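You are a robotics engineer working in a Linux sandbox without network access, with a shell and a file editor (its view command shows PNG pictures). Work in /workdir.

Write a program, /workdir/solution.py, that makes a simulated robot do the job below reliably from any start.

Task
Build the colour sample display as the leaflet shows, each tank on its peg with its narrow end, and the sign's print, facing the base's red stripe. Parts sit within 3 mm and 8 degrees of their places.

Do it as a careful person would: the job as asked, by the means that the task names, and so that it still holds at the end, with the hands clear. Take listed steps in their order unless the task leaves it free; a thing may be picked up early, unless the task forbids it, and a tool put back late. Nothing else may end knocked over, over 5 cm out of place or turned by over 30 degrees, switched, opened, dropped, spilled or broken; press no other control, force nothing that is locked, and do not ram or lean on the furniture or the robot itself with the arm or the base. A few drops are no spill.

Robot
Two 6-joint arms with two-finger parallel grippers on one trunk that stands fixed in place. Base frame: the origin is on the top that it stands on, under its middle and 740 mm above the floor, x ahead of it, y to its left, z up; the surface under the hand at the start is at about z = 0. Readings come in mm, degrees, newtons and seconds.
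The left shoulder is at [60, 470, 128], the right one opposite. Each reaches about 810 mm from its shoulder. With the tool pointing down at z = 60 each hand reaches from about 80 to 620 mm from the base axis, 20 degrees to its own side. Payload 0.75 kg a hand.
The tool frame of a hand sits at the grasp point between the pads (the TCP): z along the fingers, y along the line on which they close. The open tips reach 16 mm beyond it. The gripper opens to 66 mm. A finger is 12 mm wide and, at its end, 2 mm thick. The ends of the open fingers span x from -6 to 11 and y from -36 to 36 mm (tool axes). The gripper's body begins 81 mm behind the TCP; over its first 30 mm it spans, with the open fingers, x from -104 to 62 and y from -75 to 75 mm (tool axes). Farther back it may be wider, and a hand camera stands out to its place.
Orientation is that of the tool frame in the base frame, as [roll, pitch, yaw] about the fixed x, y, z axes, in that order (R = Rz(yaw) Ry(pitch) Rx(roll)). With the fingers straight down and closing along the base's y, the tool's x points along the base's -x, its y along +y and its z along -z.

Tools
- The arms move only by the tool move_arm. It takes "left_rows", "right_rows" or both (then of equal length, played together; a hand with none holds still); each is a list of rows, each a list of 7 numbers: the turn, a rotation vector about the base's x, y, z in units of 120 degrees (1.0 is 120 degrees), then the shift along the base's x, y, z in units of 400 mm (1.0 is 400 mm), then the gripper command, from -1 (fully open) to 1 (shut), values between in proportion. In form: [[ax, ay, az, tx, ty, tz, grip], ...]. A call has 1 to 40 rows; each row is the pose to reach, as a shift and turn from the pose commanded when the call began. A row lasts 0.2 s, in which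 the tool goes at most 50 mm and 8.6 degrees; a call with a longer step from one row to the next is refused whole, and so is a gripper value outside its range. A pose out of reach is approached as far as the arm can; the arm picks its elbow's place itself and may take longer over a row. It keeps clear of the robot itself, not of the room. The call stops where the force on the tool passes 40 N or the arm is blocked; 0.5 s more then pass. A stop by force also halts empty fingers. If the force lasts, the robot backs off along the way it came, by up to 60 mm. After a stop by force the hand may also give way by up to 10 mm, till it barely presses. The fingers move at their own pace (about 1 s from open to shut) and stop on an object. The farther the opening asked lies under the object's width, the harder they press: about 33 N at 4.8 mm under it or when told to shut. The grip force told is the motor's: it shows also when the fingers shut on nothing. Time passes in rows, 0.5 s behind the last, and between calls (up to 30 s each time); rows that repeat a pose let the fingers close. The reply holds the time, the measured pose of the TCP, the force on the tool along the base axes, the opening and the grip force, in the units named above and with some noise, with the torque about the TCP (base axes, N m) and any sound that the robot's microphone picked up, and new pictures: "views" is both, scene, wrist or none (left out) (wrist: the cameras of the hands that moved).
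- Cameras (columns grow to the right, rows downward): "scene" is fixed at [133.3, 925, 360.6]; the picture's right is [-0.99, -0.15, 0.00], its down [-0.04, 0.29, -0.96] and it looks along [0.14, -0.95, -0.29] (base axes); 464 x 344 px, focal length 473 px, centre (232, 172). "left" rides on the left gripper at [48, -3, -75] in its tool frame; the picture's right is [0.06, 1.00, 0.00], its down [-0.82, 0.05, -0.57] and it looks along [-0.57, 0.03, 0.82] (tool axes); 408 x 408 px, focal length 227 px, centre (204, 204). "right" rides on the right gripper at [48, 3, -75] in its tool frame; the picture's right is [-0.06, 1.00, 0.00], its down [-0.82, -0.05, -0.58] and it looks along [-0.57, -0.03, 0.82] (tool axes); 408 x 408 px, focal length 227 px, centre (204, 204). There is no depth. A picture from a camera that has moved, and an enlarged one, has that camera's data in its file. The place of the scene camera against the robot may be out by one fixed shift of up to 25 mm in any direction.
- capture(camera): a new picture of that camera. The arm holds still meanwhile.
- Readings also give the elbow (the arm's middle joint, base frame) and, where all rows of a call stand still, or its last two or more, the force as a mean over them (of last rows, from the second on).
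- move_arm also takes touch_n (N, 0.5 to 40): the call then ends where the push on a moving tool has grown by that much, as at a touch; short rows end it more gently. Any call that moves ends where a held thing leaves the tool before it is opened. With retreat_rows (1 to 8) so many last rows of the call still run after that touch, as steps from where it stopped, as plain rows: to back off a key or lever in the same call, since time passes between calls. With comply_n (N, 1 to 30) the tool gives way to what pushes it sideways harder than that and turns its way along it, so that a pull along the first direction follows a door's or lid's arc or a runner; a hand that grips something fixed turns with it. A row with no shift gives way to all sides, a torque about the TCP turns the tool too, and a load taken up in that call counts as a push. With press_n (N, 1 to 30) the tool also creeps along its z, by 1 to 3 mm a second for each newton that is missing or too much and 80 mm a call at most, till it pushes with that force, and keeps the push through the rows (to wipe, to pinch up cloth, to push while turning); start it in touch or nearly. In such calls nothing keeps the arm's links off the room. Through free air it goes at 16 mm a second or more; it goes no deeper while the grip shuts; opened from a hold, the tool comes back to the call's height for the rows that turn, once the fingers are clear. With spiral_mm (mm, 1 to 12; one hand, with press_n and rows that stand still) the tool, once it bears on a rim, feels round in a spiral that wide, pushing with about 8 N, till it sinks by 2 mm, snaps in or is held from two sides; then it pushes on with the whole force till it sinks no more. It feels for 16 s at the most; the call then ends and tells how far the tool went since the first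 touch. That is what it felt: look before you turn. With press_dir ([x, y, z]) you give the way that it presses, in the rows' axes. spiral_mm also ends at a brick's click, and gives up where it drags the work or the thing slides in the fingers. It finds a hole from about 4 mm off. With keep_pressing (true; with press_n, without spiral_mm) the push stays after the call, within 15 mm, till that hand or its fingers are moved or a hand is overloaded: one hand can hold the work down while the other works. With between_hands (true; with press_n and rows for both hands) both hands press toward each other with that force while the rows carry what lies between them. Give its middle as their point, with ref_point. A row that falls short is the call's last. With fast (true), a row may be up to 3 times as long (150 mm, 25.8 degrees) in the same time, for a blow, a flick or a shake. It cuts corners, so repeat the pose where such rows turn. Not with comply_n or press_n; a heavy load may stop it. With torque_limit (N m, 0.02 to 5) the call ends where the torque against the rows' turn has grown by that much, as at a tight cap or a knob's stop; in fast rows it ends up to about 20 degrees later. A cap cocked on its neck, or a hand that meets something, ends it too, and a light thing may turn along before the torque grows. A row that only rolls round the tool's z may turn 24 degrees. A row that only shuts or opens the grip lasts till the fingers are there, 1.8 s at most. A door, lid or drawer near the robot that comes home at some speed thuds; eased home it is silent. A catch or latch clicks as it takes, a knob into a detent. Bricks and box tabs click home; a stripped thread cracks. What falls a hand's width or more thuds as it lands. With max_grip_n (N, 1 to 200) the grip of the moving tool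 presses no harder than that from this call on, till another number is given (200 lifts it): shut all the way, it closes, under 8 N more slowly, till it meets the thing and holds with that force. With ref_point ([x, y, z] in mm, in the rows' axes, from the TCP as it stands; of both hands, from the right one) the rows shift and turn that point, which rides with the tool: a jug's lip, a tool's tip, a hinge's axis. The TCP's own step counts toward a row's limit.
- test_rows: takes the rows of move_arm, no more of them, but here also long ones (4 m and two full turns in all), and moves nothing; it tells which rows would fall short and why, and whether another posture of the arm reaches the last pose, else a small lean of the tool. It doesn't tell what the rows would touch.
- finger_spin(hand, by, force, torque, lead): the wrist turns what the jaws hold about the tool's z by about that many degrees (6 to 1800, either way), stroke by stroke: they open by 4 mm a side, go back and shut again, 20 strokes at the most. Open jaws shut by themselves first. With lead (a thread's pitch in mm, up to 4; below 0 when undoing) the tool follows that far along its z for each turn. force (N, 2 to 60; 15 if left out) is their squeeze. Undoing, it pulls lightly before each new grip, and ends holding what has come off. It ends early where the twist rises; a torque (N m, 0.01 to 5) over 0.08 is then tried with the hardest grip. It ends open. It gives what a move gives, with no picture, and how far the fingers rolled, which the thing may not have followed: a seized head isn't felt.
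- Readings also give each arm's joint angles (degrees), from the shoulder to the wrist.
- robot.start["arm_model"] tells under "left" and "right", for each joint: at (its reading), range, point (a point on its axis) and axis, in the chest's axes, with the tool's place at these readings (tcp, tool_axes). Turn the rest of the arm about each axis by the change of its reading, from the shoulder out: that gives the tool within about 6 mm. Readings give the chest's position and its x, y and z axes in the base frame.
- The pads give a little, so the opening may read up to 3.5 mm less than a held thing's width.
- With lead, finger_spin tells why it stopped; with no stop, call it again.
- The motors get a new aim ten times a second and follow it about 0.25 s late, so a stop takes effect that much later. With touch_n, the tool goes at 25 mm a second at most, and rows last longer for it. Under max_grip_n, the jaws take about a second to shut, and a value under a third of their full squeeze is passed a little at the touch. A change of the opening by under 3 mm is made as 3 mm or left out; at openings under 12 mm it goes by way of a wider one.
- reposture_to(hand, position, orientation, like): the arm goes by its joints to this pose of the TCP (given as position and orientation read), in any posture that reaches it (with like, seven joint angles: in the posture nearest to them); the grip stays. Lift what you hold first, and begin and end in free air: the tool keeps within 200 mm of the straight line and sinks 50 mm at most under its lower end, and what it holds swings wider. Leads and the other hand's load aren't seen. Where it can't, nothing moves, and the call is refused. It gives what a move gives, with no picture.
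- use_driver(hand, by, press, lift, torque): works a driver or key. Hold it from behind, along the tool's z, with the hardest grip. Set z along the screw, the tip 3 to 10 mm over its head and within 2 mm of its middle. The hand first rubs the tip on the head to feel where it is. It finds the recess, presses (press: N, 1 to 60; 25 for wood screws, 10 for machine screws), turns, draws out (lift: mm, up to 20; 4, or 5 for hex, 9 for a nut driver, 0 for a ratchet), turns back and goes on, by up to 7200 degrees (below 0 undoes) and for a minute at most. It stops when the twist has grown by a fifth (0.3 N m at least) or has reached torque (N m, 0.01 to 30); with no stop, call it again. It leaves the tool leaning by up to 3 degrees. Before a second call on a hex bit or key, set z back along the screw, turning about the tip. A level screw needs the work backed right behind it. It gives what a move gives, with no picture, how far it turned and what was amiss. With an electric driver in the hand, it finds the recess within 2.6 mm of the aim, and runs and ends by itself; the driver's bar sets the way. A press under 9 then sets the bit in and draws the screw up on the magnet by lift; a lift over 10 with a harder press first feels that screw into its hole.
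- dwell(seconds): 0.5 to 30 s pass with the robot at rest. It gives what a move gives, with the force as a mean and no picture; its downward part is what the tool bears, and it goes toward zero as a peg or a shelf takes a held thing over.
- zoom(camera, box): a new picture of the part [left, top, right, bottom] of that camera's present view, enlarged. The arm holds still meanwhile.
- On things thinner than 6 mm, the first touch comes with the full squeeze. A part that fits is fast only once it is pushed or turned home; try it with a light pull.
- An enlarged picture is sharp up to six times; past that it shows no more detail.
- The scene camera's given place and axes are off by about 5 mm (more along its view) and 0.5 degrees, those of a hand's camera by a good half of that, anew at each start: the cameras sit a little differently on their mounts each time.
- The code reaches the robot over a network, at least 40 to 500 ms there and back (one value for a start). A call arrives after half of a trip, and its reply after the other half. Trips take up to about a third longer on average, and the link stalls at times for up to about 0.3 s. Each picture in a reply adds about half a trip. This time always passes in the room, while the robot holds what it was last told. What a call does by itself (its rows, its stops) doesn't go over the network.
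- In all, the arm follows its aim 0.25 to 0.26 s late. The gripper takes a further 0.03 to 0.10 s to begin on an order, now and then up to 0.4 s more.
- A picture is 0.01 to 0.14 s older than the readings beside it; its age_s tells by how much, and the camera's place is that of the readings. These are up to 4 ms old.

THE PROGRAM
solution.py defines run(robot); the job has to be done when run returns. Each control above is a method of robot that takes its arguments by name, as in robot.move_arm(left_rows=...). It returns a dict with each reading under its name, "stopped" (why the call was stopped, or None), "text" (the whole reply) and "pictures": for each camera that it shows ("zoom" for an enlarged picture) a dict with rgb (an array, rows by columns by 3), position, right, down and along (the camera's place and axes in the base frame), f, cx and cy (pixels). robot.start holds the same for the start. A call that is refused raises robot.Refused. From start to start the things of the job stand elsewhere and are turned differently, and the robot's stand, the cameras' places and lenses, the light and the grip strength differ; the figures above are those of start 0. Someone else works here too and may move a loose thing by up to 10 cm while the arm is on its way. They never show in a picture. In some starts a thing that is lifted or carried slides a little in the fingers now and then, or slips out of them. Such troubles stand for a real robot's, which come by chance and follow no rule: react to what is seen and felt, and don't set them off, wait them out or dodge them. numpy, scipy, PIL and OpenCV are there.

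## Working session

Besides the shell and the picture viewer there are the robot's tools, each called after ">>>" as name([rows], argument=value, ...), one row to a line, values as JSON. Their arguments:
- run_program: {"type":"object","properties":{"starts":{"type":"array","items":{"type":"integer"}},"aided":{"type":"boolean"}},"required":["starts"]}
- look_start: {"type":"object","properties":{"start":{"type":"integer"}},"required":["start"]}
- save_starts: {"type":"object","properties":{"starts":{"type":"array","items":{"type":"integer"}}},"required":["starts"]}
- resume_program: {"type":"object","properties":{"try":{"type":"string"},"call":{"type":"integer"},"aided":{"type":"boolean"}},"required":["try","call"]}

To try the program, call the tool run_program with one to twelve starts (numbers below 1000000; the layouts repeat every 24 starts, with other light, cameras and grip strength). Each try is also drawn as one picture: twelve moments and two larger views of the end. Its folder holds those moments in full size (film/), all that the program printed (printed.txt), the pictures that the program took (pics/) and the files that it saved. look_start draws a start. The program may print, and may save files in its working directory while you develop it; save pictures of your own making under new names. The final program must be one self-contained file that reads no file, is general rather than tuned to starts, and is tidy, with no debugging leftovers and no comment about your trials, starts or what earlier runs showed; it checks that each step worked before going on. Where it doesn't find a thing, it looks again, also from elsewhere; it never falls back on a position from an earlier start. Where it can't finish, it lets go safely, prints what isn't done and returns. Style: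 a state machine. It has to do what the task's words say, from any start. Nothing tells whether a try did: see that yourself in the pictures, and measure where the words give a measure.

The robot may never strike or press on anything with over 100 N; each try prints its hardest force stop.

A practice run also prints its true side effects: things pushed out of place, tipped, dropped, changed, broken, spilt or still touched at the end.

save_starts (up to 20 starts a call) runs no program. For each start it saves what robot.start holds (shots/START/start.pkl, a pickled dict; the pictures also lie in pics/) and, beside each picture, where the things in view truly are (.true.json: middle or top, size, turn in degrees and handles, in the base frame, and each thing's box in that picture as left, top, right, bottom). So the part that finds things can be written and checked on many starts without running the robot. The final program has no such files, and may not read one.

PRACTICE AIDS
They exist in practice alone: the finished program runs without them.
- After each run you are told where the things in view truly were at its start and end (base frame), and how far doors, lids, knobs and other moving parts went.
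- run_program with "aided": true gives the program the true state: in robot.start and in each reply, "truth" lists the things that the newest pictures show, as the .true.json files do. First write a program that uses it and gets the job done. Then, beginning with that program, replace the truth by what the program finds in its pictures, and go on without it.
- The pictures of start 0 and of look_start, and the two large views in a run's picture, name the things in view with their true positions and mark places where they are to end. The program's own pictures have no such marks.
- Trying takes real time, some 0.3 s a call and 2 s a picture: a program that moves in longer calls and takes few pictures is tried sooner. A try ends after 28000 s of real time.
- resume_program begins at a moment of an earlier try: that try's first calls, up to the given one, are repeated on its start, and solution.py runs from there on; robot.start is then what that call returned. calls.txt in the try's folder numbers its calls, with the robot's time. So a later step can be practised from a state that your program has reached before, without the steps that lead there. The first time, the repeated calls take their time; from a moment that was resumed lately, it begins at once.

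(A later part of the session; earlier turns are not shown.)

```bash
cd /workdir && wc -l src/*.py dev/*.py && cat src/a_geom.py src/b_shapes.py
```

```text
   107 src/a_geom.py
   202 src/b_shapes.py
   231 src/c_fit.py
   262 src/d_arm.py
   145 src/e_find.py
   169 src/f_cell.py
    57 src/g_calibrate.py
   116 src/h_scout.py
     5 dev/build.py
    20 dev/c1.py
    16 dev/c2.py
    21 dev/c3.py
    17 dev/d1.py
     6 dev/ed.py
    42 dev/fake.py
    11 dev/g2.py
    19 dev/g_base.py
    28 dev/g_panel.py
    24 dev/g_shelf.py
    54 dev/g_tank.py
    50 dev/k0.py
    18 dev/lib.py
    22 dev/log.py
    17 dev/rec.py
    22 dev/t1.py
    18 dev/t2.py
    16 dev/t3.py
    10 dev/t4.py
    31 dev/t5.py
    20 dev/t6.py
    17 dev/t7.py
    96 dev/v0.py
    62 dev/x1.py
    41 dev/x2.py
    38 dev/x3.py
    16 dev/x4.py
  2046 total
"""Builds the colour sample display with two soft arms and their hand cameras.

The arms first calibrate themselves on the base. Every part is then found by its colour, measured by fitting its
outline, picked, measured again against its seat, crept into place and checked. Builder holds the state machine.
"""
import itertools

import cv2
import numpy as np
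from scipy.optimize import least_squares, linear_sum_assignment
from scipy.spatial import ConvexHull
from scipy.spatial.transform import Rotation

cv2.setNumThreads(1)

# ----------------------------------------------------------------------------------------------
# Rigid motions. A pose is a 4x4 matrix, lengths are in mm, angles in degrees.
# ----------------------------------------------------------------------------------------------
X, Y, Z = np.eye(3)
RAD = np.pi / 180


def turn_about(axis, angle):
    angle = np.asarray(angle) * RAD
    i, j = (axis + 1) % 3, (axis + 2) % 3
    R = np.zeros(angle.shape + (3, 3))
    R[..., axis, axis] = 1
    R[..., i, i] = R[..., j, j] = np.cos(angle)
    R[..., j, i] = np.sin(angle)
    R[..., i, j] = -R[..., j, i]
    return R


def rx(angle):
    return turn_about(0, angle)


def ry(angle):
    return turn_about(1, angle)


def rz(angle):
    return turn_about(2, angle)


def pose(p=(0, 0, 0), R=np.eye(3)):
    T = np.zeros(np.broadcast_shapes(np.shape(p)[:-1], R.shape[:-2]) + (4, 4))
    T[..., :3, :3], T[..., :3, 3], T[..., 3, 3] = R, p, 1
    return T


def inv(T):
    return np.linalg.inv(T)


def apply(T, points):
    shift = T[:3, 3] if T.ndim == 2 else T[:, None, :3, 3]
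    return np.asarray(points, float) @ np.swapaxes(T[..., :3, :3], -1, -2) + shift


def nudge(T, x):
    """T turned by x[:3] about its own origin and shifted by x[3:], both in the outer axes."""
    return pose(T[:3, 3] + x[3:], Rotation.from_rotvec(x[:3], degrees=True).as_matrix() @ T[:3, :3])


def difference(A, B):
    """The x for which nudge(B, x) is A."""
    turn = Rotation.from_matrix(A[..., :3, :3] @ np.swapaxes(B[..., :3, :3], -1, -2)).as_rotvec(degrees=True)
    return np.concatenate([turn, A[..., :3, 3] - B[..., :3, 3]], -1)


def raised(T, height):
    return pose(np.multiply.outer(height, Z)) @ T


def norm(v):
    return float(np.linalg.norm(v))


def unit(v):
    return v / (np.linalg.norm(v, axis=-1, keepdims=True) + 1e-12)


def yaw_of(T):
    return np.degrees(np.arctan2(T[1, 0] - T[0, 1], T[0, 0] + T[1, 1]))


def tilt_of(T):
    return np.degrees(np.arccos(np.clip(T[2, 2], -1, 1)))


def play(T, turn, shift, frame=None):
    """Spread of the pose T: rows of turns and shifts about the axes and origin of frame (else the outer axes)."""
    frame = pose(T[:3, 3]) if frame is None else frame
    axes = frame[:3, :3].T
    turns = axes * np.broadcast_to(turn, 3)[:, None]
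    shifts = axes * np.broadcast_to(shift, 3)[:, None]
    return np.block([[turns, np.cross(turns * RAD, T[:3, 3] - frame[:3, 3])], [np.zeros((3, 3)), shifts]])


def grid(*axes):
    return np.array(list(itertools.product(*axes)), float)


def upright(yaw, lean=0.0, roll=0.0):
    """Tool axes with the fingers down and the camera looking towards yaw; lean tips the fingers that way."""
    return rz(yaw) @ ry(-lean) @ rx(roll) @ np.diag([-1.0, 1, -1])


# ----------------------------------------------------------------------------------------------
# The shapes of the things. All parts stand square to the base when built: the stripe is at -y.
# ----------------------------------------------------------------------------------------------
def ring(corners):
    corners = np.asarray(corners, float)
    return list(zip(corners, np.roll(corners, -1, 0)))


def rectangle(x, y, z, half_x, half_y):
    return np.array([(x + i * half_x, y + j * half_y, z) for i, j in ((-1, -1), (1, -1), (1, 1), (-1, 1))], float)


def rounded(z, half_x, half_y, radius):
    """The straight pieces of a rectangle with rounded corners."""
    return ([((radius - half_x, s * half_y, z), (half_x - radius, s * half_y, z)) for s in (-1, 1)]
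            + [((s * half_x, radius - half_y, z), (s * half_x, half_y - radius, z)) for s in (-1, 1)])


def prism(near, far):
    return ring(near) + ring(far) + list(zip(near, far))


def stud(x, y, z, half_y, height):
    """Edges and corners of a tab or peg with a chamfered end."""
    foot, neck = rectangle(x, y, z, 3, half_y), rectangle(x, y, z + height - 2 * np.sign(height), 3, half_y)
    end = rectangle(x, y, z + height, 1.6, half_y - 1.4)
    return ring(end) + ring(neck) + list(zip(foot, neck)), np.vstack([foot, neck, end])


class Shape:
    """Straight edges to look for, and convex solids (given by their corners) that hide and block."""

    def __init__(self, edges, solids):
        self.edges, self.solids = np.array(edges, float).reshape(-1, 2, 3), solids
        self.corners = np.vstack(solids)
        self.box = grid(*zip(self.corners.min(0), self.corners.max(0)))
        self.middle = self.box.mean(0)
        hulls = [ConvexHull(solid) for solid in solids]
        faces = [np.unique(hull.equations.round(4), axis=0) for hull in hulls]
        self.planes = np.array([face[np.arange(max(map(len, faces))) % len(face)] for face in faces])
        skin = np.vstack([np.linspace(a, b, int(norm(b - a) / 9) + 2) for hull in hulls
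                          for triangle in hull.points[hull.simplices] for a, b in ring(triangle)])
        skin = np.vstack([self.corners, skin])
        self.skin = skin[np.unique(np.floor(skin / 6), axis=0, return_index=True)[1]]
        runs = self.edges[:, 1] - self.edges[:, 0]
        pieces = np.clip(np.linalg.norm(runs, axis=1) * 3, 6, 500).astype(int)
        self.owner = np.repeat(np.arange(len(runs)), pieces)
        self.first = np.cumsum(pieces) - pieces
        share = (np.arange(pieces.sum()) - self.first[self.owner] + 0.5) / pieces[self.owner]
        self.points = self.edges[self.owner, 0] + share[:, None] * runs[self.owner]
        self.steps = (runs / pieces[:, None])[self.owner]

    def edge_points(self, view, T, spacing):
        """Points along the edges, about spacing pixels apart and off the corners, with their tangents."""
        lengths = np.linalg.norm(view.project(apply(T, self.points + self.steps / 2))
                                 - view.project(apply(T, self.points - self.steps / 2)), axis=1)
        lengths = np.clip(lengths, 1e-6, 50)
        run = np.cumsum(lengths)
        run -= (run - lengths)[self.first][self.owner]
        total = np.add.reduceat(lengths, self.first)[self.owner]
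        centred = (run - total / 2) / spacing
        keep = np.floor(centred) > np.floor(centred - lengths / spacing)
        keep &= abs(run - lengths / 2 - total / 2) < total / 2 - 2.5
        return self.points[keep], unit(self.steps[keep])

    def distances(self, points):
        """No more than the distance of each point from the shape; negative inside."""
        heights = points @ self.planes[:, :, :3].reshape(-1, 3).T + self.planes[:, :, 3].ravel()
        return heights.reshape((len(points),) + self.planes.shape[:2]).max(2).min(1)


class Tank(Shape):
    """A smooth egg with a flat bottom: its edges are its silhouette and the rim of the filler cap."""

    def __init__(self):
        angle = (np.arange(64) + 0.5) * np.pi / 32
        c, s = np.cos(angle), np.sin(angle)
        wide = c > 0
        x = 14.75 * np.sign(s) * abs(s) ** np.where(wide, 0.8, 0.93)
        y = np.where(wide, 17.5, -34.5) * abs(c) ** np.where(wide, 0.8, 1.25)
        rings = [np.c_[0.96 * x, 0.977 * (8.5 + y), 0 * x]]
        for rise in (0, 0.25, 0.45, 0.65, 0.85, 1.05, 1.25, 1.42):
            k = np.cos(rise)
            rings.append(np.c_[x * k ** 0.64, 11.3 - 2.8 * k + y * k ** np.where(wide, 0.74, 0.63),
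                               np.full(64, 6.65 + 19.6 * np.sin(rise))])
        self.surface = np.vstack(rings)
        self.cap = np.c_[4.15 * c, 9.8 + 4.15 * s, np.full(64, 27)][::2]
        super().__init__([], [np.array(rings)[[0, 2, 5, 7]][:, [0, 7, 16, 25, 31, 38, 47, 56]].reshape(-1, 3)])

    def edge_points(self, view, T, spacing):
        points, tangents = [], []
        facing = unit(view.eye - T[:3, 3]) @ T[:3, 2] > 0.4
        for cloud in [self.surface] + [self.cap] * bool(facing):
            uv = np.clip(view.project(apply(T, cloud)), -2000, 2000)
            a = cv2.convexHull(uv.astype(np.float32), returnPoints=False)[:, 0]
            b = np.roll(a, -1)
            lengths = np.linalg.norm(uv[b] - uv[a], axis=1) + 1e-9
            ends = np.cumsum(lengths)
            marks = np.arange(0, ends[-1], spacing)
            i = np.searchsorted(ends, marks)
            points.append(cloud[b[i]] + ((ends[i] - marks) / lengths[i])[:, None] * (cloud[a[i]] - cloud[b[i]]))
            tangents.append(unit(cloud[b[i]] - cloud[a[i]]))
        return np.vstack(points), np.vstack(tangents)


def joined(bodies):
    """One shape from several (shape, pose)."""
    return Shape(np.vstack([apply(T, shape.edges) for shape, T in bodies]),
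                 [apply(T, solid) for shape, T in bodies for solid in shape.solids])


def base_shape(open_slots):
    edges = rounded(0, 140, 88, 6) + rounded(-20, 140, 88, 6) + ring(rectangle(0, -78.6, 0.5, 128.7, 5.7))
    for x in open_slots:
        edges += ring(rectangle(x, 8, 0, 3.6, 40.6))
    return Shape(edges, [grid((-140, 140), (-88, 88), (-20, 0))])


def panel_shape():
    profile = np.array([(0, 39, 0), (0, 73, 0), (0, 73, 104), (0, 64, 104), (0, 63.1, 102.5), (0, 63.1, 76),
                        (0, 58.9, 76), (0, 58.9, 102.5), (0, 58, 104), (0, 49, 104), (0, 49, 68), (0, -13, 68),
                        (0, -13, 30), (0, -73, 30), (0, -73, 0), (0, -41, 0)])
    edges = [(a + x * X, b + x * X) for a, b in zip(profile, profile[1:]) for x in (-3, 3)]
    edges += [(corner - 3 * X, corner + 3 * X) for corner in profile]
    solids = [grid((-3, 3), ys, (0, top)) for ys, top in
              (((-73, 73), 30), ((-13, 73), 68), ((49, 73), 76), ((49, 58.9), 104), ((63.1, 73), 104))]
    for tab in ((-45, 30, 9, 8), (19, 68, 9, 8), (-1, 0, 40, -13)):
        more, solid = stud(0, *tab)
        edges, solids = edges + more, solids + [solid]
    return Shape(edges, solids)


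def shelf_shape():
    edges, solids = rounded(0, 127, 28, 3) + rounded(-6, 127, 28, 3), [grid((-127, 127), (-28, 28), (-6, 0))]
    for x in (-114, 114):
        edges += ring(rectangle(x, 0, 0, 3.6, 9.6))
    for x in PEGS:
        more, solid = stud(x, 0, 0, 8, 8.4)
        edges, solids = edges + more + ring(solid[:4]), solids + [solid]
    return Shape(edges, solids)


def sign_shape():
    bar = [(-105, -1.7, 29.6), (105, -1.7, 29.6), (105, -1.7, 34), (-105, -1.7, 34)]
    return Shape(prism(rectangle(0, 0, 0, 125, 1.5), rectangle(0, 0, 72, 125, 1.5)) + ring(bar),
                 [grid((-125, 125), (-1.5, 1.5), (0, 72))])


def leaflet_shape():
    sheet = np.array([(-210, 0, 3), (210, 0, 3), (210, 183, 264), (-210, 183, 264)])
    return Shape(ring(sheet), [np.vstack([sheet, sheet + (0, 3, -2), rectangle(0, 190, 0, 210, 3)])])


def solid_shape(*solids):
    return Shape([], list(solids))


# The leaflet's rows of tanks, from left to right for someone who faces the stripe.
UPPER_ROW, LOWER_ROW = ('blue', 'purple', 'black', 'white'), ('red', 'orange', 'yellow', 'green')
PEGS, SLOTS = (-81, -27, 27, 81), (-114, 114)
BASE, PANEL, SHELF, SIGN, TANK = base_shape(SLOTS), panel_shape(), shelf_shape(), sign_shape(), Tank()
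LEAFLET = leaflet_shape()
RACK = Shape(ring(rectangle(0, 0, 0, 62, 137)), [grid((-62, 62), (-137, 137), (-18, 0))])
BASE_TOP, RACK_TOP = 20.0, 18.0
IN_RACK = pose((0, 9, 0)), pose((-45, 9, 0)), pose((45, 0, -14), rz(90))

# The room: the corners of the table at their farthest, and what stands on it besides the job.
TABLE = np.array([(-60, -700), (800, 520)])
FIXTURES = solid_shape(grid((-150, 55), (-55, 55), (0, 800)), grid((600, 900), (260, 900), (0, 320)),
                       *(grid((-20, 140), (y - 80, y + 80), (0, 70)) for y in (-470, 470)))

# The hand, in tool axes. A finger's y counts from its gripping face.
PAD, TIP = np.array([4.0, 0, 11]), 15.5
FINGER = np.array([(x, y, z) for z, xs, ys in ((TIP, (-1.5, 9.5), (0, 2)), (0, (-7.5, 12.5), (0, 8)),
                                               (-20, (-16, 17.5), (1.5, 18)), (-40, (-23, 25), (3, 26)),
                                               (-55, (-28, 30.5), (4, 28.5)), (-75, (-21, 21), (4, 28.5)))
                   for x in xs for y in ys])
HAND_BOXES = (((-20, 20), (-78, 78), (-107, -75)), ((20, 60), (-12, 12), (-92, -71)),
              ((-118, -36), (-25, 25), (-145, -95)), ((-38, 32), (-32, 32), (-235, -107)))
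FOREARM_BOX, UPPER_ARM_BOX = ((-35, 35), (-38, 38), (0, 300)), ((-30, 85), (-45, 45), (-128, 330))


def fingers_at(opening, corners=FINGER):
    return [(corners + opening / 2 * Y) * (1, side, 1) for side in (-1, 1)]


def packed(box):
    """Spheres (x, y, z, radius) that fill a box."""
    radius = 0.6 * min(high - low for low, high in box)
    axes = [np.linspace(low + 0.7 * radius, high - 0.7 * radius, int((high - low) / radius - 0.4) + 1)
            if high - low > 2 * radius else [(low + high) / 2] for low, high in box]
    return grid(*axes, [radius])


FINGER_SKIN = np.vstack([np.linspace(FINGER[k], FINGER[k + 4], 4, endpoint=False) for k in range(20)])
HAND_SPHERES = np.vstack([packed(box) for box in HAND_BOXES])
HAND_BODY = solid_shape(*(grid(*box) for box in HAND_BOXES))
ONE_FINGER = solid_shape(FINGER)
LINKS = [(solid_shape(grid(*box)), packed(box)) for box in (UPPER_ARM_BOX, FOREARM_BOX)]
ELBOW_SPHERES = LINKS[0][1][LINKS[0][1][:, 2] > 150]
```

```bash
cd /workdir && cat src/c_fit.py src/d_arm.py
```

```text
# ----------------------------------------------------------------------------------------------
# Pictures, and fitting a known shape to their edges
# ----------------------------------------------------------------------------------------------
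BINS = 8


def sample(image, uv):
    uv = uv.astype(np.float32)
    return cv2.remap(image, uv[..., 0], uv[..., 1], cv2.INTER_CUBIC, borderMode=cv2.BORDER_REPLICATE)


class Camera:
    """An arm's camera at the joint vector q: its pose T, and as blind what the robot itself hides."""

    def __init__(self, arm, q, picture=None):
        picture = picture or arm.robot.start['pictures'][arm.name]
        self.arm, self.q, self.T, self.f = arm, q, arm.camera_at(q), picture['f']
        self.centre = np.array([picture['cx'], picture['cy']]) - 0.5
        self.size = np.array(picture['rgb'].shape[1::-1])
        self.blind = cv2.dilate(self.mask(arm.covers(q)), np.ones((5, 5), np.uint8))

    @property
    def eye(self):
        return self.T[:3, 3]

    def project(self, points):
        local = (np.asarray(points, float) - self.eye) @ self.T[:3, :3]
        return local[..., :2] / np.maximum(local[..., 2:], 1e-2) * self.f + self.centre

    def mask(self, solids):
        """The pixels that these convex solids, given by their corners, take up."""
        mask = np.zeros(self.size[::-1], np.uint8)
        for corners in solids:
            depth = (corners - self.eye) @ self.T[:3, 2] - 4
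            front, behind = corners[depth > 0], corners[depth <= 0]
            if len(front):
                share = depth[depth > 0, None] / (depth[depth > 0, None] - depth[depth <= 0])
                cuts = front[:, None] + share[..., None] * (behind - front[:, None])
                uv = np.clip(self.project(np.vstack([front, cuts.reshape(-1, 3)])), -30000, 30000)
                cv2.fillConvexPoly(mask, cv2.convexHull(np.round(uv).astype(np.int32)), 1)
        return mask

    def jacobian(self, points, origin):
        """How the pixels of points move when their body is nudged about origin: (n, 2, 6)."""
        local = (points - self.eye) @ self.T[:3, :3]
        axes, depth = self.T[:3, :3].T, local[:, 2, None, None]
        shift = self.f / depth * (axes[:2] - local[:, :2, None] / depth * axes[2])
        return np.concatenate([np.cross((points - origin)[:, None], shift) * RAD, shift], 2)

    def rays(self, uv):
        xy = (np.asarray(uv, float) - self.centre) / self.f
        return np.concatenate([xy, np.ones(xy.shape[:-1] + (1,))], -1) @ self.T[:3, :3].T

    def on_plane(self, uv, height):
        rays = self.rays(uv)
        return self.eye + rays * ((height - self.eye[2]) / np.minimum(rays[..., 2:], -1e-3))

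    def sees(self, points, margin=4):
        uv = self.project(points)
        inside = ((uv >= margin) & (uv <= self.size - 1 - margin)).all(-1)
        u, v = np.moveaxis(np.where(inside[..., None], uv, 0).round().astype(int), -1, 0)
        return inside & (self.blind[v, u] == 0) & ((points - self.eye) @ self.T[:3, 2] > 10)


class View(Camera):
    """A camera with the picture that it has just taken."""

    def __init__(self, arm, picture):
        super().__init__(arm, arm.q, picture)
        self.rgb = picture['rgb']
        self.image = cv2.GaussianBlur(16 * np.sqrt(self.rgb.astype(np.float32) + 6), (0, 0), 0.8)
        gx, gy = (cv2.Sobel(self.image, cv2.CV_32F, *d) / 8 for d in ((1, 0), (0, 1)))
        strongest = (gx ** 2 + gy ** 2).argmax(2)[..., None]
        self.gx, self.gy = (np.take_along_axis(g, strongest, 2)[..., 0] for g in (gx, gy))
        self.noise = max(0.35, float(np.percentile(np.hypot(self.gx, self.gy), 35)))
        self.distances = self.hues = self.shade = None

    def edge_distances(self):
        """Per direction of its normal, the distance to the nearest edge: (weak/strong, BINS, rows, cols)."""
        if self.distances is None:
            direction = np.arctan2(self.gy, self.gx) / np.pi * BINS
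            gx, gy = (self.gx * 64).astype(np.int16), (self.gy * 64).astype(np.int16)
            self.distances = np.empty((2, BINS) + self.blind.shape, np.uint8)
            for level, limit in enumerate((1.0 + 2 * self.noise, 4.5 + 2 * self.noise)):
                edges = (cv2.Canny(gx, gy, 48 * limit, 64 * limit, L2gradient=True) > 0) & (self.blind == 0)
                for k in range(BINS):
                    mine = edges & (abs((direction - k + BINS / 2) % BINS - BINS / 2) < 0.9)
                    distance = cv2.distanceTransform((~mine).astype(np.uint8), cv2.DIST_L2, 5)
                    self.distances[level, k] = np.minimum(distance * 4, 255)
        return self.distances

    def edges_across(self, uv, normals, reach):
        """Along each normal: where the likeliest edge within reach lies, and how clear it is (0..1)."""
        steps = np.arange(-reach - 1, reach + 1.01, 0.5)
        along = normals[:, None] * steps[:, None] + uv[:, None]
        side = normals[:, None, ::-1] * [-2, 2]
        profile = sum(sample(self.image, along + k * side) for k in (-1, 0, 1)) / 3
        slope = np.linalg.norm(profile[:, 2:] - profile[:, :-2], axis=2)
        middle, steps = slope[:, 1:-1], steps[2:-2]
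        peaks = (middle >= slope[:, 2:]) & (middle > slope[:, :-2])
        best = (peaks * np.sqrt(middle) * np.exp(-(steps / (0.75 * reach)) ** 2)).argmax(1)
        rows = np.arange(len(uv))
        a, b, c = (slope[rows, best + k] for k in range(3))
        offset = steps[best] + np.clip(0.25 * (a - c) / (a - 2 * b + c - 1e-9), -0.25, 0.25)
        floor = 0.8 + 2 * self.noise
        return offset, peaks[rows, best] * np.clip((b - floor) / (1.5 * floor), 0, 1)


def unhidden(points, eye, bodies):
    """Which points can be seen from eye past the solids of the bodies, given as (shape, pose)."""
    clear = np.ones(len(points), bool)
    for shape, T in bodies:
        back = inv(T)
        local, origin = apply(back, points), apply(back, eye)
        ways = unit(local - origin)
        aside = np.linalg.norm(np.cross(ways, shape.middle - origin), axis=1)
        close = np.flatnonzero(clear & (aside < norm(shape.box[0] - shape.middle)))
        local = local[close]
        near = local @ shape.planes[:, :, :3].reshape(-1, 3).T + shape.planes[:, :, 3].ravel() + 0.1
        near = near.reshape((len(local),) + shape.planes.shape[:2])
        far = shape.planes[:, :, :3] @ origin + shape.planes[:, :, 3] + 0.1
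        crossing = near / (near - far + 1e-12)
        enter = np.where(near > far, crossing, 0).max(2, initial=0)
        leave = np.where(near < far, crossing, 1).min(2, initial=1)
        clear[close] = ~(enter < leave).any(1)
    return clear


def outline(view, shape, T, others, spacing):
    """The shape's edge points that the view should show, in the shape's frame, with their normals there."""
    points, tangents = shape.edge_points(view, T, spacing)
    world = apply(T, points)
    keep = np.flatnonzero(view.sees(world))
    keep = keep[unhidden(world[keep], view.eye, [(shape, T), *others])]
    along = view.project(world[keep] + 0.01 * tangents[keep] @ T[:3, :3].T) - view.project(world[keep])
    return points[keep], unit(along[:, ::-1] * [-1, 1])


class Fit:
    """A fitted pose T, its covariance, and the share of the expected edge points that were found."""

    def __init__(self, T, covariance, found, expected):
        self.T, self.covariance, self.found, self.expected = T, covariance, found, expected
        self.quality = found / (expected + 4)
        self.score = 2 * found - expected


def refine(views, shape, T, prior, spread, others=(), reaches=(5, 3, 2, 2), spacing=4):
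    """Gauss-Newton on the edges next to the outline, tied loosely to the prior pose."""
    information = np.linalg.inv(spread.T @ spread + 1e-6 * np.eye(6))
    hessian, found, expected = information, 0.0, 0
    for reach in reaches:
        rows, offsets, weights = [np.zeros((0, 6))], [np.zeros(0)], [np.zeros(0)]
        for view in views:
            points, normals = outline(view, shape, T, others, spacing)
            if len(points):
                world = apply(T, points)
                offset, weight = view.edges_across(view.project(world), normals, reach)
                rows.append(np.einsum('ni,nij->nj', normals, view.jacobian(world, T[:3, 3])))
                offsets.append(offset)
                weights.append(weight)
        J, offset, weight = map(np.concatenate, (rows, offsets, weights))
        away, step = difference(T, prior), np.zeros(6)
        for scale in np.geomspace(reach, reach / 4, 5):
            robust = weight / (1 + ((offset - J @ step) / scale) ** 2) ** 2
            hessian = (J.T * robust) @ J + information
            step = np.linalg.solve(hessian, J.T @ (robust * offset) - information @ away)
        T = nudge(T, step)
        found, expected = float((np.sqrt(weight) * np.exp(-((offset - J @ step) / 1.3) ** 4)).sum()), len(J)
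    return Fit(T, np.linalg.inv(hessian), found, expected)


def search(views, shape, T, spread, others, rng):
    """A few well-separated poses within the spread at which the outline meets edges of its direction."""
    probes = []
    for view in views:
        points, normals = outline(view, shape, T, others, 4)
        pick = rng.permutation(len(points))[:300 // len(views)]
        if len(pick):
            world = apply(T, points[pick])
            direction = np.round(np.arctan2(normals[pick, 1], normals[pick, 0]) / np.pi * BINS).astype(int) % BINS
            probes.append((view, view.project(world), view.jacobian(world, T[:3, 3]) @ spread.T, direction))
    if not probes:
        return [T]
    motion = np.concatenate([probe[2] for probe in probes]).reshape(-1, len(spread))
    metric = motion.T @ motion / len(motion) * 2
    gains, modes = np.linalg.eigh(metric)
    gains = np.sqrt(np.maximum(gains, 1e-9))

    def score(z, blur):
        closeness = np.exp(-0.5 * (np.arange(256) / 4 / blur) ** 2).astype(np.float32)
        total = 0
        for view, uv, J, direction in probes:
            moved = (z @ J.reshape(-1, len(spread)).T).reshape(len(z), -1, 2) + uv + 0.5
            u, v = (np.clip(moved[..., k], 0, view.size[k] - 1).astype(int) for k in range(2))
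            total = total + closeness[view.edge_distances()[:, direction, v, u]].sum((0, 2))
        return total / len(motion) - 0.006 * (z ** 2).sum(1)

    def leaders(z, blur, count):
        z, chosen = z[np.argsort(-score(z, blur))], []
        while len(z) and len(chosen) < count:
            chosen.append(z[0])
            gap = z - z[0]
            z = z[((gap @ metric) * gap).sum(1) > (1.2 * blur) ** 2]
        return np.array(chosen)

    blur = np.clip(gains[-1] / 2.5, 1.5, 12)
    z = leaders(np.vstack([np.zeros(len(spread)), 1.2 * rng.standard_normal((1500, len(spread)))]), blur, 12)
    for blur in np.geomspace(blur, 1.2, 6):
        jitter = rng.standard_normal((len(z), 70, len(spread))) * np.minimum(0.55 * blur / gains, 0.5)
        z = leaders(np.vstack([z, (z[:, None] + jitter @ modes.T).reshape(-1, len(spread))]), blur, 10)
    values = score(z, blur)
    return [nudge(T, x) for x in z[values > values[0] - 0.12][:4] @ spread]


def locate(views, shape, T, spread, others=(), enough=0.8):
    """The best fit of the shape within the spread round T."""
    def merit(fit):
        away = difference(fit.T, T)
        return fit.quality - 0.002 * away @ np.linalg.solve(spread.T @ spread + 1e-4 * np.eye(6), away)

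    best = refine(views, shape, T, T, spread, others)
    rng = np.random.default_rng(0)
    for centre, width in ((T, 1.0), (None, 0.5)):
        if best.quality >= enough:
            break
        for start in search(views, shape, best.T if centre is None else centre, spread * width, others, rng):
            best = max(best, refine(views, shape, start, T, spread, others, (4, 2, 2)), key=merit)
    return best


# ----------------------------------------------------------------------------------------------
# The arms: kinematics, calibration, and moving soft joints precisely
# ----------------------------------------------------------------------------------------------
UPPER_ARM, FOREARM, HAND = np.array([59.55, 0, 300]), 300.0, 199.8
LOW, HIGH = np.array([-60, -42, 21, -100, 14, -171]), np.array([115, 72, 164, 100, 122, 171])
PARKED = np.array([14.0, -22, 100, 0, 102, 0])
SAG = np.array([0, 0.16, 0.10, 0.6, 0.2, 0.1])
TRAIL = np.array([0.31, 0.6, 0.45, 0.15, 0.16, 0.4])
FRICTION = np.array([0.25, 0.42, 0.35, 0.06, 0.1, 0.2])
ERROR_SPREAD = np.r_[[0.35] * 3, [2.5] * 3, 1.2, 0.6, 0.6, 3.5, 2, 2, 0.06, 0.2, 0.3, 0.3, [3.5] * 3]
UNCALIBRATED_SLOP, MAX_OPENING = 25.0, 66.0
ROW_SHIFT, ROW_TURN, MAX_ROWS = 38.0, 8.0, 40


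class Stopped(Exception):
    """A motion ended early or could not be made."""


def camera_pose(picture):
    u, _, vt = np.linalg.svd(np.array([picture['right'], picture['down'], picture['along']], float).T)
    return pose(picture['position'], u @ vt)


def line(A, B, step=12.0):
    """Poses from A (left out) to B along a straight line."""
    x = difference(B, A)
    count = int(max(norm(x[3:]) / step, norm(x[:3]) / 5)) + 1
    return np.array([nudge(A, x * (k + 1) / count) for k in range(count)])


class Arm:
    """One arm. Joint vectors q are as the motors read them; poses are true ones, after calibration."""

    def __init__(self, robot, name):
        self.robot, self.name = robot, name
        self.side = 1 if name == 'right' else -1
        self.shoulder = np.array(robot.start['arm_model'][name]['point'][1]) + robot.start['chest position']
        self.errors, self.slop = np.zeros(len(ERROR_SPREAD)), UNCALIBRATED_SLOP
        self.read(robot.start)
        picture = robot.start['pictures'][name]
        self.nominal_mount = inv(self.forward(self.q)) @ camera_pose(picture)
        self.f, self.pixels = picture['f'], len(picture['rgb'])
        self.aim, self.grip = self.resting_aim(self.q), -1.0
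        self.other = self.part = self.grasp = self.wood = None

    # Kinematics. These take one pose or joint vector, or an array of them.
    def frames(self, q):
        """The frames of the upper arm, the forearm and the tool."""
        q = np.asarray(q).T
        upper = pose(self.shoulder, rz(self.side * q[0]) @ ry(q[1]))
        fore = upper @ pose(UPPER_ARM, ry(q[2]))
        wrist = fore @ pose(FOREARM * Z, rz(self.side * q[3]) @ ry(q[4]) @ rz(self.side * q[5]))
        return upper, fore, wrist @ pose(HAND * Z)

    def forward(self, q):
        return self.frames(q)[2]

    def inverse(self, T):
        x, y, z = (T[..., :3, 3] - HAND * T[..., :3, 2] - self.shoulder).T
        upper, bend = norm(UPPER_ARM), np.arctan2(UPPER_ARM[0], UPPER_ARM[2])
        cosine = (x ** 2 + y ** 2 + z ** 2 - upper ** 2 - FOREARM ** 2) / (2 * upper * FOREARM)
        elbow, waist = np.arccos(np.clip(cosine, -1, 1)), np.arctan2(y, x)
        lift = np.arctan2(np.hypot(x, y), z) - np.arctan2(FOREARM * np.sin(elbow), upper + FOREARM * np.cos(elbow))
        M = ry(-(lift + elbow) / RAD) @ rz(-waist / RAD) @ T[..., :3, :3]
        return np.degrees([self.side * waist, lift - bend, elbow + bend,
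                           self.side * np.arctan2(M[..., 1, 2], M[..., 0, 2]), np.arccos(np.clip(M[..., 2, 2], -1, 1)),
                           self.side * np.arctan2(M[..., 2, 1], -M[..., 2, 0])]).T

    def loads(self, q):
        """Roughly the torque of the arm's own weight on each joint, in N m."""
        upper, fore, tool = self.frames(q)
        elbow, wrist = fore[..., :3, 3], tool[..., :3, 3] - HAND * tool[..., :3, 2]
        outward = np.cross(upper[..., :3, 1], Z)
        twist = 0.9 * np.cross(Z, tool[..., :3, :3] @ [-10, 0, 100])
        about_elbow = (1.35 * (wrist - elbow) * outward + twist * upper[..., :3, 1]).sum(-1)
        about_shoulder = about_elbow + 2.28 * ((elbow - self.shoulder) * outward).sum(-1)
        axes = self.side * fore[..., :3, 2], unit(np.cross(fore[..., :3, 2], tool[..., :3, 2]))
        return 9.81e-3 * np.array([0 * about_elbow, about_shoulder, about_elbow,
                                   *((twist * axis).sum(-1) for axis in axes), 0 * about_elbow]).T

    def resting_aim(self, q):
        return q - SAG * self.loads(q)

    def true_joints(self, q, errors=None):
        """The errors: the camera's mount (6), the joints' offsets (6), their flex under load (4), a shift (3)."""
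        errors = self.errors if errors is None else errors
        return q + errors[6:12] + np.r_[0, errors[12:16], 0] * (self.loads(q) - [0, 8, 4, 0, 0, 0])

    def true_frames(self, q, errors=None):
        errors = self.errors if errors is None else errors
        return [pose(errors[16:]) @ T for T in self.frames(self.true_joints(q, errors))]

    def tool_at(self, q):
        return self.true_frames(q)[2]

    def camera_at(self, q, errors=None):
        errors = self.errors if errors is None else errors
        return self.true_frames(q, errors)[2] @ nudge(self.nominal_mount, errors[:6])

    def joints_for(self, T):
        q = self.inverse(pose(-self.errors[16:]) @ T)
        return 2 * q - self.true_joints(q)

    def room(self, T):
        """How many degrees the tightest joint has to spare at this pose; negative if out of reach."""
        q = self.inverse(pose(-self.errors[16:]) @ T) - self.errors[6:12]
        return np.minimum(q - LOW, HIGH - q).min(-1)

    @property
    def tool(self):
        return self.tool_at(self.q)

    @property
    def mount(self):
        return nudge(self.nominal_mount, self.errors[:6])

    def box_round(self, points):
        """The square of the camera's picture that holds the points, or None if that is nearly all of it."""
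        local = apply(inv(self.camera_at(self.q)), points)
        uv = np.clip(local[:, :2] / np.maximum(local[:, 2:], 1) * self.f + self.pixels / 2, 0, self.pixels)
        half = int(max(np.ptp(uv, axis=0).max() / 2 + 8, self.pixels / 12))
        u, v = np.clip((uv.min(0) + uv.max(0)) / 2, half, self.pixels - half).astype(int).tolist()
        return [u - half, v - half, u + half, v + half] if half < 0.45 * self.pixels else None

    # The room that the arm takes up
    def bodies(self, q=None, opening=None):
        """Its links as (shape, pose), the fingers first."""
        *links, tool = self.true_frames(self.q if q is None else q)
        return hand_bodies(tool, self.opening if opening is None else opening) + [
            (shape, T) for (shape, _), T in zip(LINKS, links)]

    def covers(self, q):
        """The solids of the robot that may be in this arm's picture."""
        bodies = self.bodies(q)
        return [apply(T, solid) for shape, T in bodies[:2] + bodies[3:] + self.other.bodies() for solid in shape.solids]

    def spheres(self, qs, opening, load=None):
        """For each joint vector, spheres (x, y, z, radius) over the arm and the points that its hand carries."""
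        upper, fore, tool = self.true_frames(qs)
        sets = [(tool, hand_spheres(opening, load) + (0, 0, 0, self.slop)), (fore, LINKS[1][1]), (upper, ELBOW_SPHERES)]
        return np.concatenate([placed(T, spheres) for T, spheres in sets], 1)

    # Moving
    def read(self, reply):
        R = Rotation.from_euler('xyz', reply[self.name + '_orientation'], degrees=True).as_matrix()
        self.q = self.inverse(pose(reply[self.name + '_position'], R))
        self.opening = reply[self.name + '_opening']

    def send(self, aims, **options):
        """One call through these joint aims."""
        steps = difference(self.forward(aims), self.forward(self.aim)) / ([120] * 3 + [400] * 3)
        rows = [[*map(float, step), self.grip] for step in steps]
        try:
            reply = self.robot.move_arm(**{self.name + '_rows': rows}, **options)
        except self.robot.Refused as refusal:
            raise Stopped(str(refusal))
        self.aim = aims[-1]
        trouble = reply['stopped'] or next((reply[key] for key in reply if 'out of reach' in key), None)
        for arm in (self, self.other):
            arm.read(reply)
            if trouble:
                arm.aim = arm.resting_aim(arm.q)
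        if trouble:
            raise Stopped(trouble)

    def rows_through(self, aims, speed):
        """Aims along the same way, one row apart at this speed, easing in and out."""
        fine = np.vstack([np.linspace(a, b, int(abs(b - a).max() / 4) + 1, endpoint=False)
                          for a, b in zip(aims, aims[1:])] + [aims[-1:]])
        poses = self.forward(fine)
        steps = difference(poses[1:], poses[:-1])
        cost = np.maximum(np.linalg.norm(steps[:, :3], axis=1) / ROW_TURN,
                          np.linalg.norm(steps[:, 3:], axis=1) / (ROW_SHIFT * speed))
        run = np.r_[0, np.cumsum(cost + 1e-6)]
        ends = np.cumsum(np.r_[0.5, np.ones(int(run[-1] + 0.15)), 0.35])
        return np.array([np.interp(ends / ends[-1] * run[-1], run, joint) for joint in fine.T]).T

    def follow(self, targets, speed=1.0):
        """Moves through joint targets in free air, allowing for sag and friction."""
        way = np.vstack([self.q, targets])
        heading = np.clip(np.diff(way, axis=0) / 0.3, -1, 1)
        rows = self.rows_through(np.vstack([self.aim, self.resting_aim(way[1:]) + TRAIL * heading]), speed)
        for first in range(0, len(rows), MAX_ROWS):
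            self.send(rows[first:first + MAX_ROWS])
        rest = self.resting_aim(self.q)
        sliding = (abs(heading[-1]) == 1) & (abs(self.q - way[0]) > 1)
        self.aim = np.where(sliding, (self.aim + rest + TRAIL * heading[-1]) / 2, self.aim)
        self.aim = np.clip(self.aim, rest - 1.3 * TRAIL, rest + 1.3 * TRAIL)

    def go(self, T, speed=1.0):
        """Moves the tool along a straight line."""
        way = line(self.tool, T)
        if self.room(way).min() < -3:
            raise Stopped('out of reach')
        self.follow(self.joints_for(way), speed)

    def creep(self, T, keys, touching=False):
        """One small step that brings the key points (tool axes) to where T has them, sparing joints a reversal."""
        def measure(P):
            points = apply(P, keys) * (1, 1, 0.5) / np.sqrt(len(keys))
            return np.r_[points.ravel(), 0.8 / RAD * P[:3, :3].ravel()]

        now = measure(self.tool)
        J = np.array([(measure(P) - now) / 0.01 for P in self.tool_at(self.q + 0.01 * np.eye(6))]).T
        slack, free = self.aim - self.resting_aim(self.q), np.ones(6, bool)
        for _ in range(3):
            step = np.linalg.solve(J.T @ J * np.outer(free, free) + 0.1 * np.eye(6), free * (J.T @ (measure(T) - now)))
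            free &= (step * slack >= 0) | (abs(step) * np.linalg.norm(J, axis=0) > 0.4)
        step = step * free * min(1, 5 / (abs(step).max() + 1e-9))
        step += np.sign(step) * np.maximum(FRICTION - slack * np.sign(step), 0)
        self.send(self.rows_through(np.array([self.aim, self.aim + step]), 0.25))
        if not touching:
            rest = self.resting_aim(self.q)
            self.aim = np.clip(self.aim, rest - 1.5 * FRICTION, rest + 1.5 * FRICTION)

    def relax(self):
        """Takes the push off whatever the hand bears on."""
        rest = self.resting_aim(self.q)
        self.send(self.rows_through(np.array([self.aim, np.clip(self.aim, rest - FRICTION, rest + FRICTION)]), 0.25))

    def set_opening(self, opening):
        grip = float(np.clip(1 - 2 * opening / MAX_OPENING, -1, 1))
        if grip != self.grip:
            self.grip = grip
            self.send(self.aim[None])


def hand_bodies(tool, opening):
    mirror = np.diag([1.0, -1, 1])
    return [(ONE_FINGER, tool @ pose(side * opening / 2 * Y, R)) for side, R in ((-1, mirror), (1, np.eye(3)))] + [
        (HAND_BODY, tool)]


def hand_spheres(opening, load=None):
    points = np.vstack(fingers_at(opening, FINGER_SKIN) + ([] if load is None else [load]))
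    return np.vstack([HAND_SPHERES, np.c_[points, np.zeros(len(points))]])


def placed(poses, spheres):
    radii = np.broadcast_to(spheres[:, 3:], (len(poses), len(spheres), 1))
    return np.concatenate([apply(poses, spheres[:, :3]), radii], 2)


def gaps(spheres, bodies, most=30.0):
    """For each set of spheres, the least distance to the bodies, up to most."""
    flat = spheres.reshape(-1, 4)
    least = np.full(len(flat), most)
    low, high = (flat[:, :3] + side * (flat[:, 3:] + most) for side in (-1, 1))
    low, high = np.ascontiguousarray(low.T), np.ascontiguousarray(high.T)
    for shape, T in bodies:
        box = apply(T, shape.box)
        near = np.flatnonzero(((low < box.max(0)[:, None]) & (high > box.min(0)[:, None])).all(0))
        if len(near):
            distances = shape.distances(apply(inv(T), flat[near, :3])) - flat[near, 3]
            least[near] = np.minimum(least[near], distances)
    return least.reshape(spheres.shape[:2]).min(1)


def heights(spheres):
    return (spheres[..., 2] - spheres[..., 3]).min(1)
```

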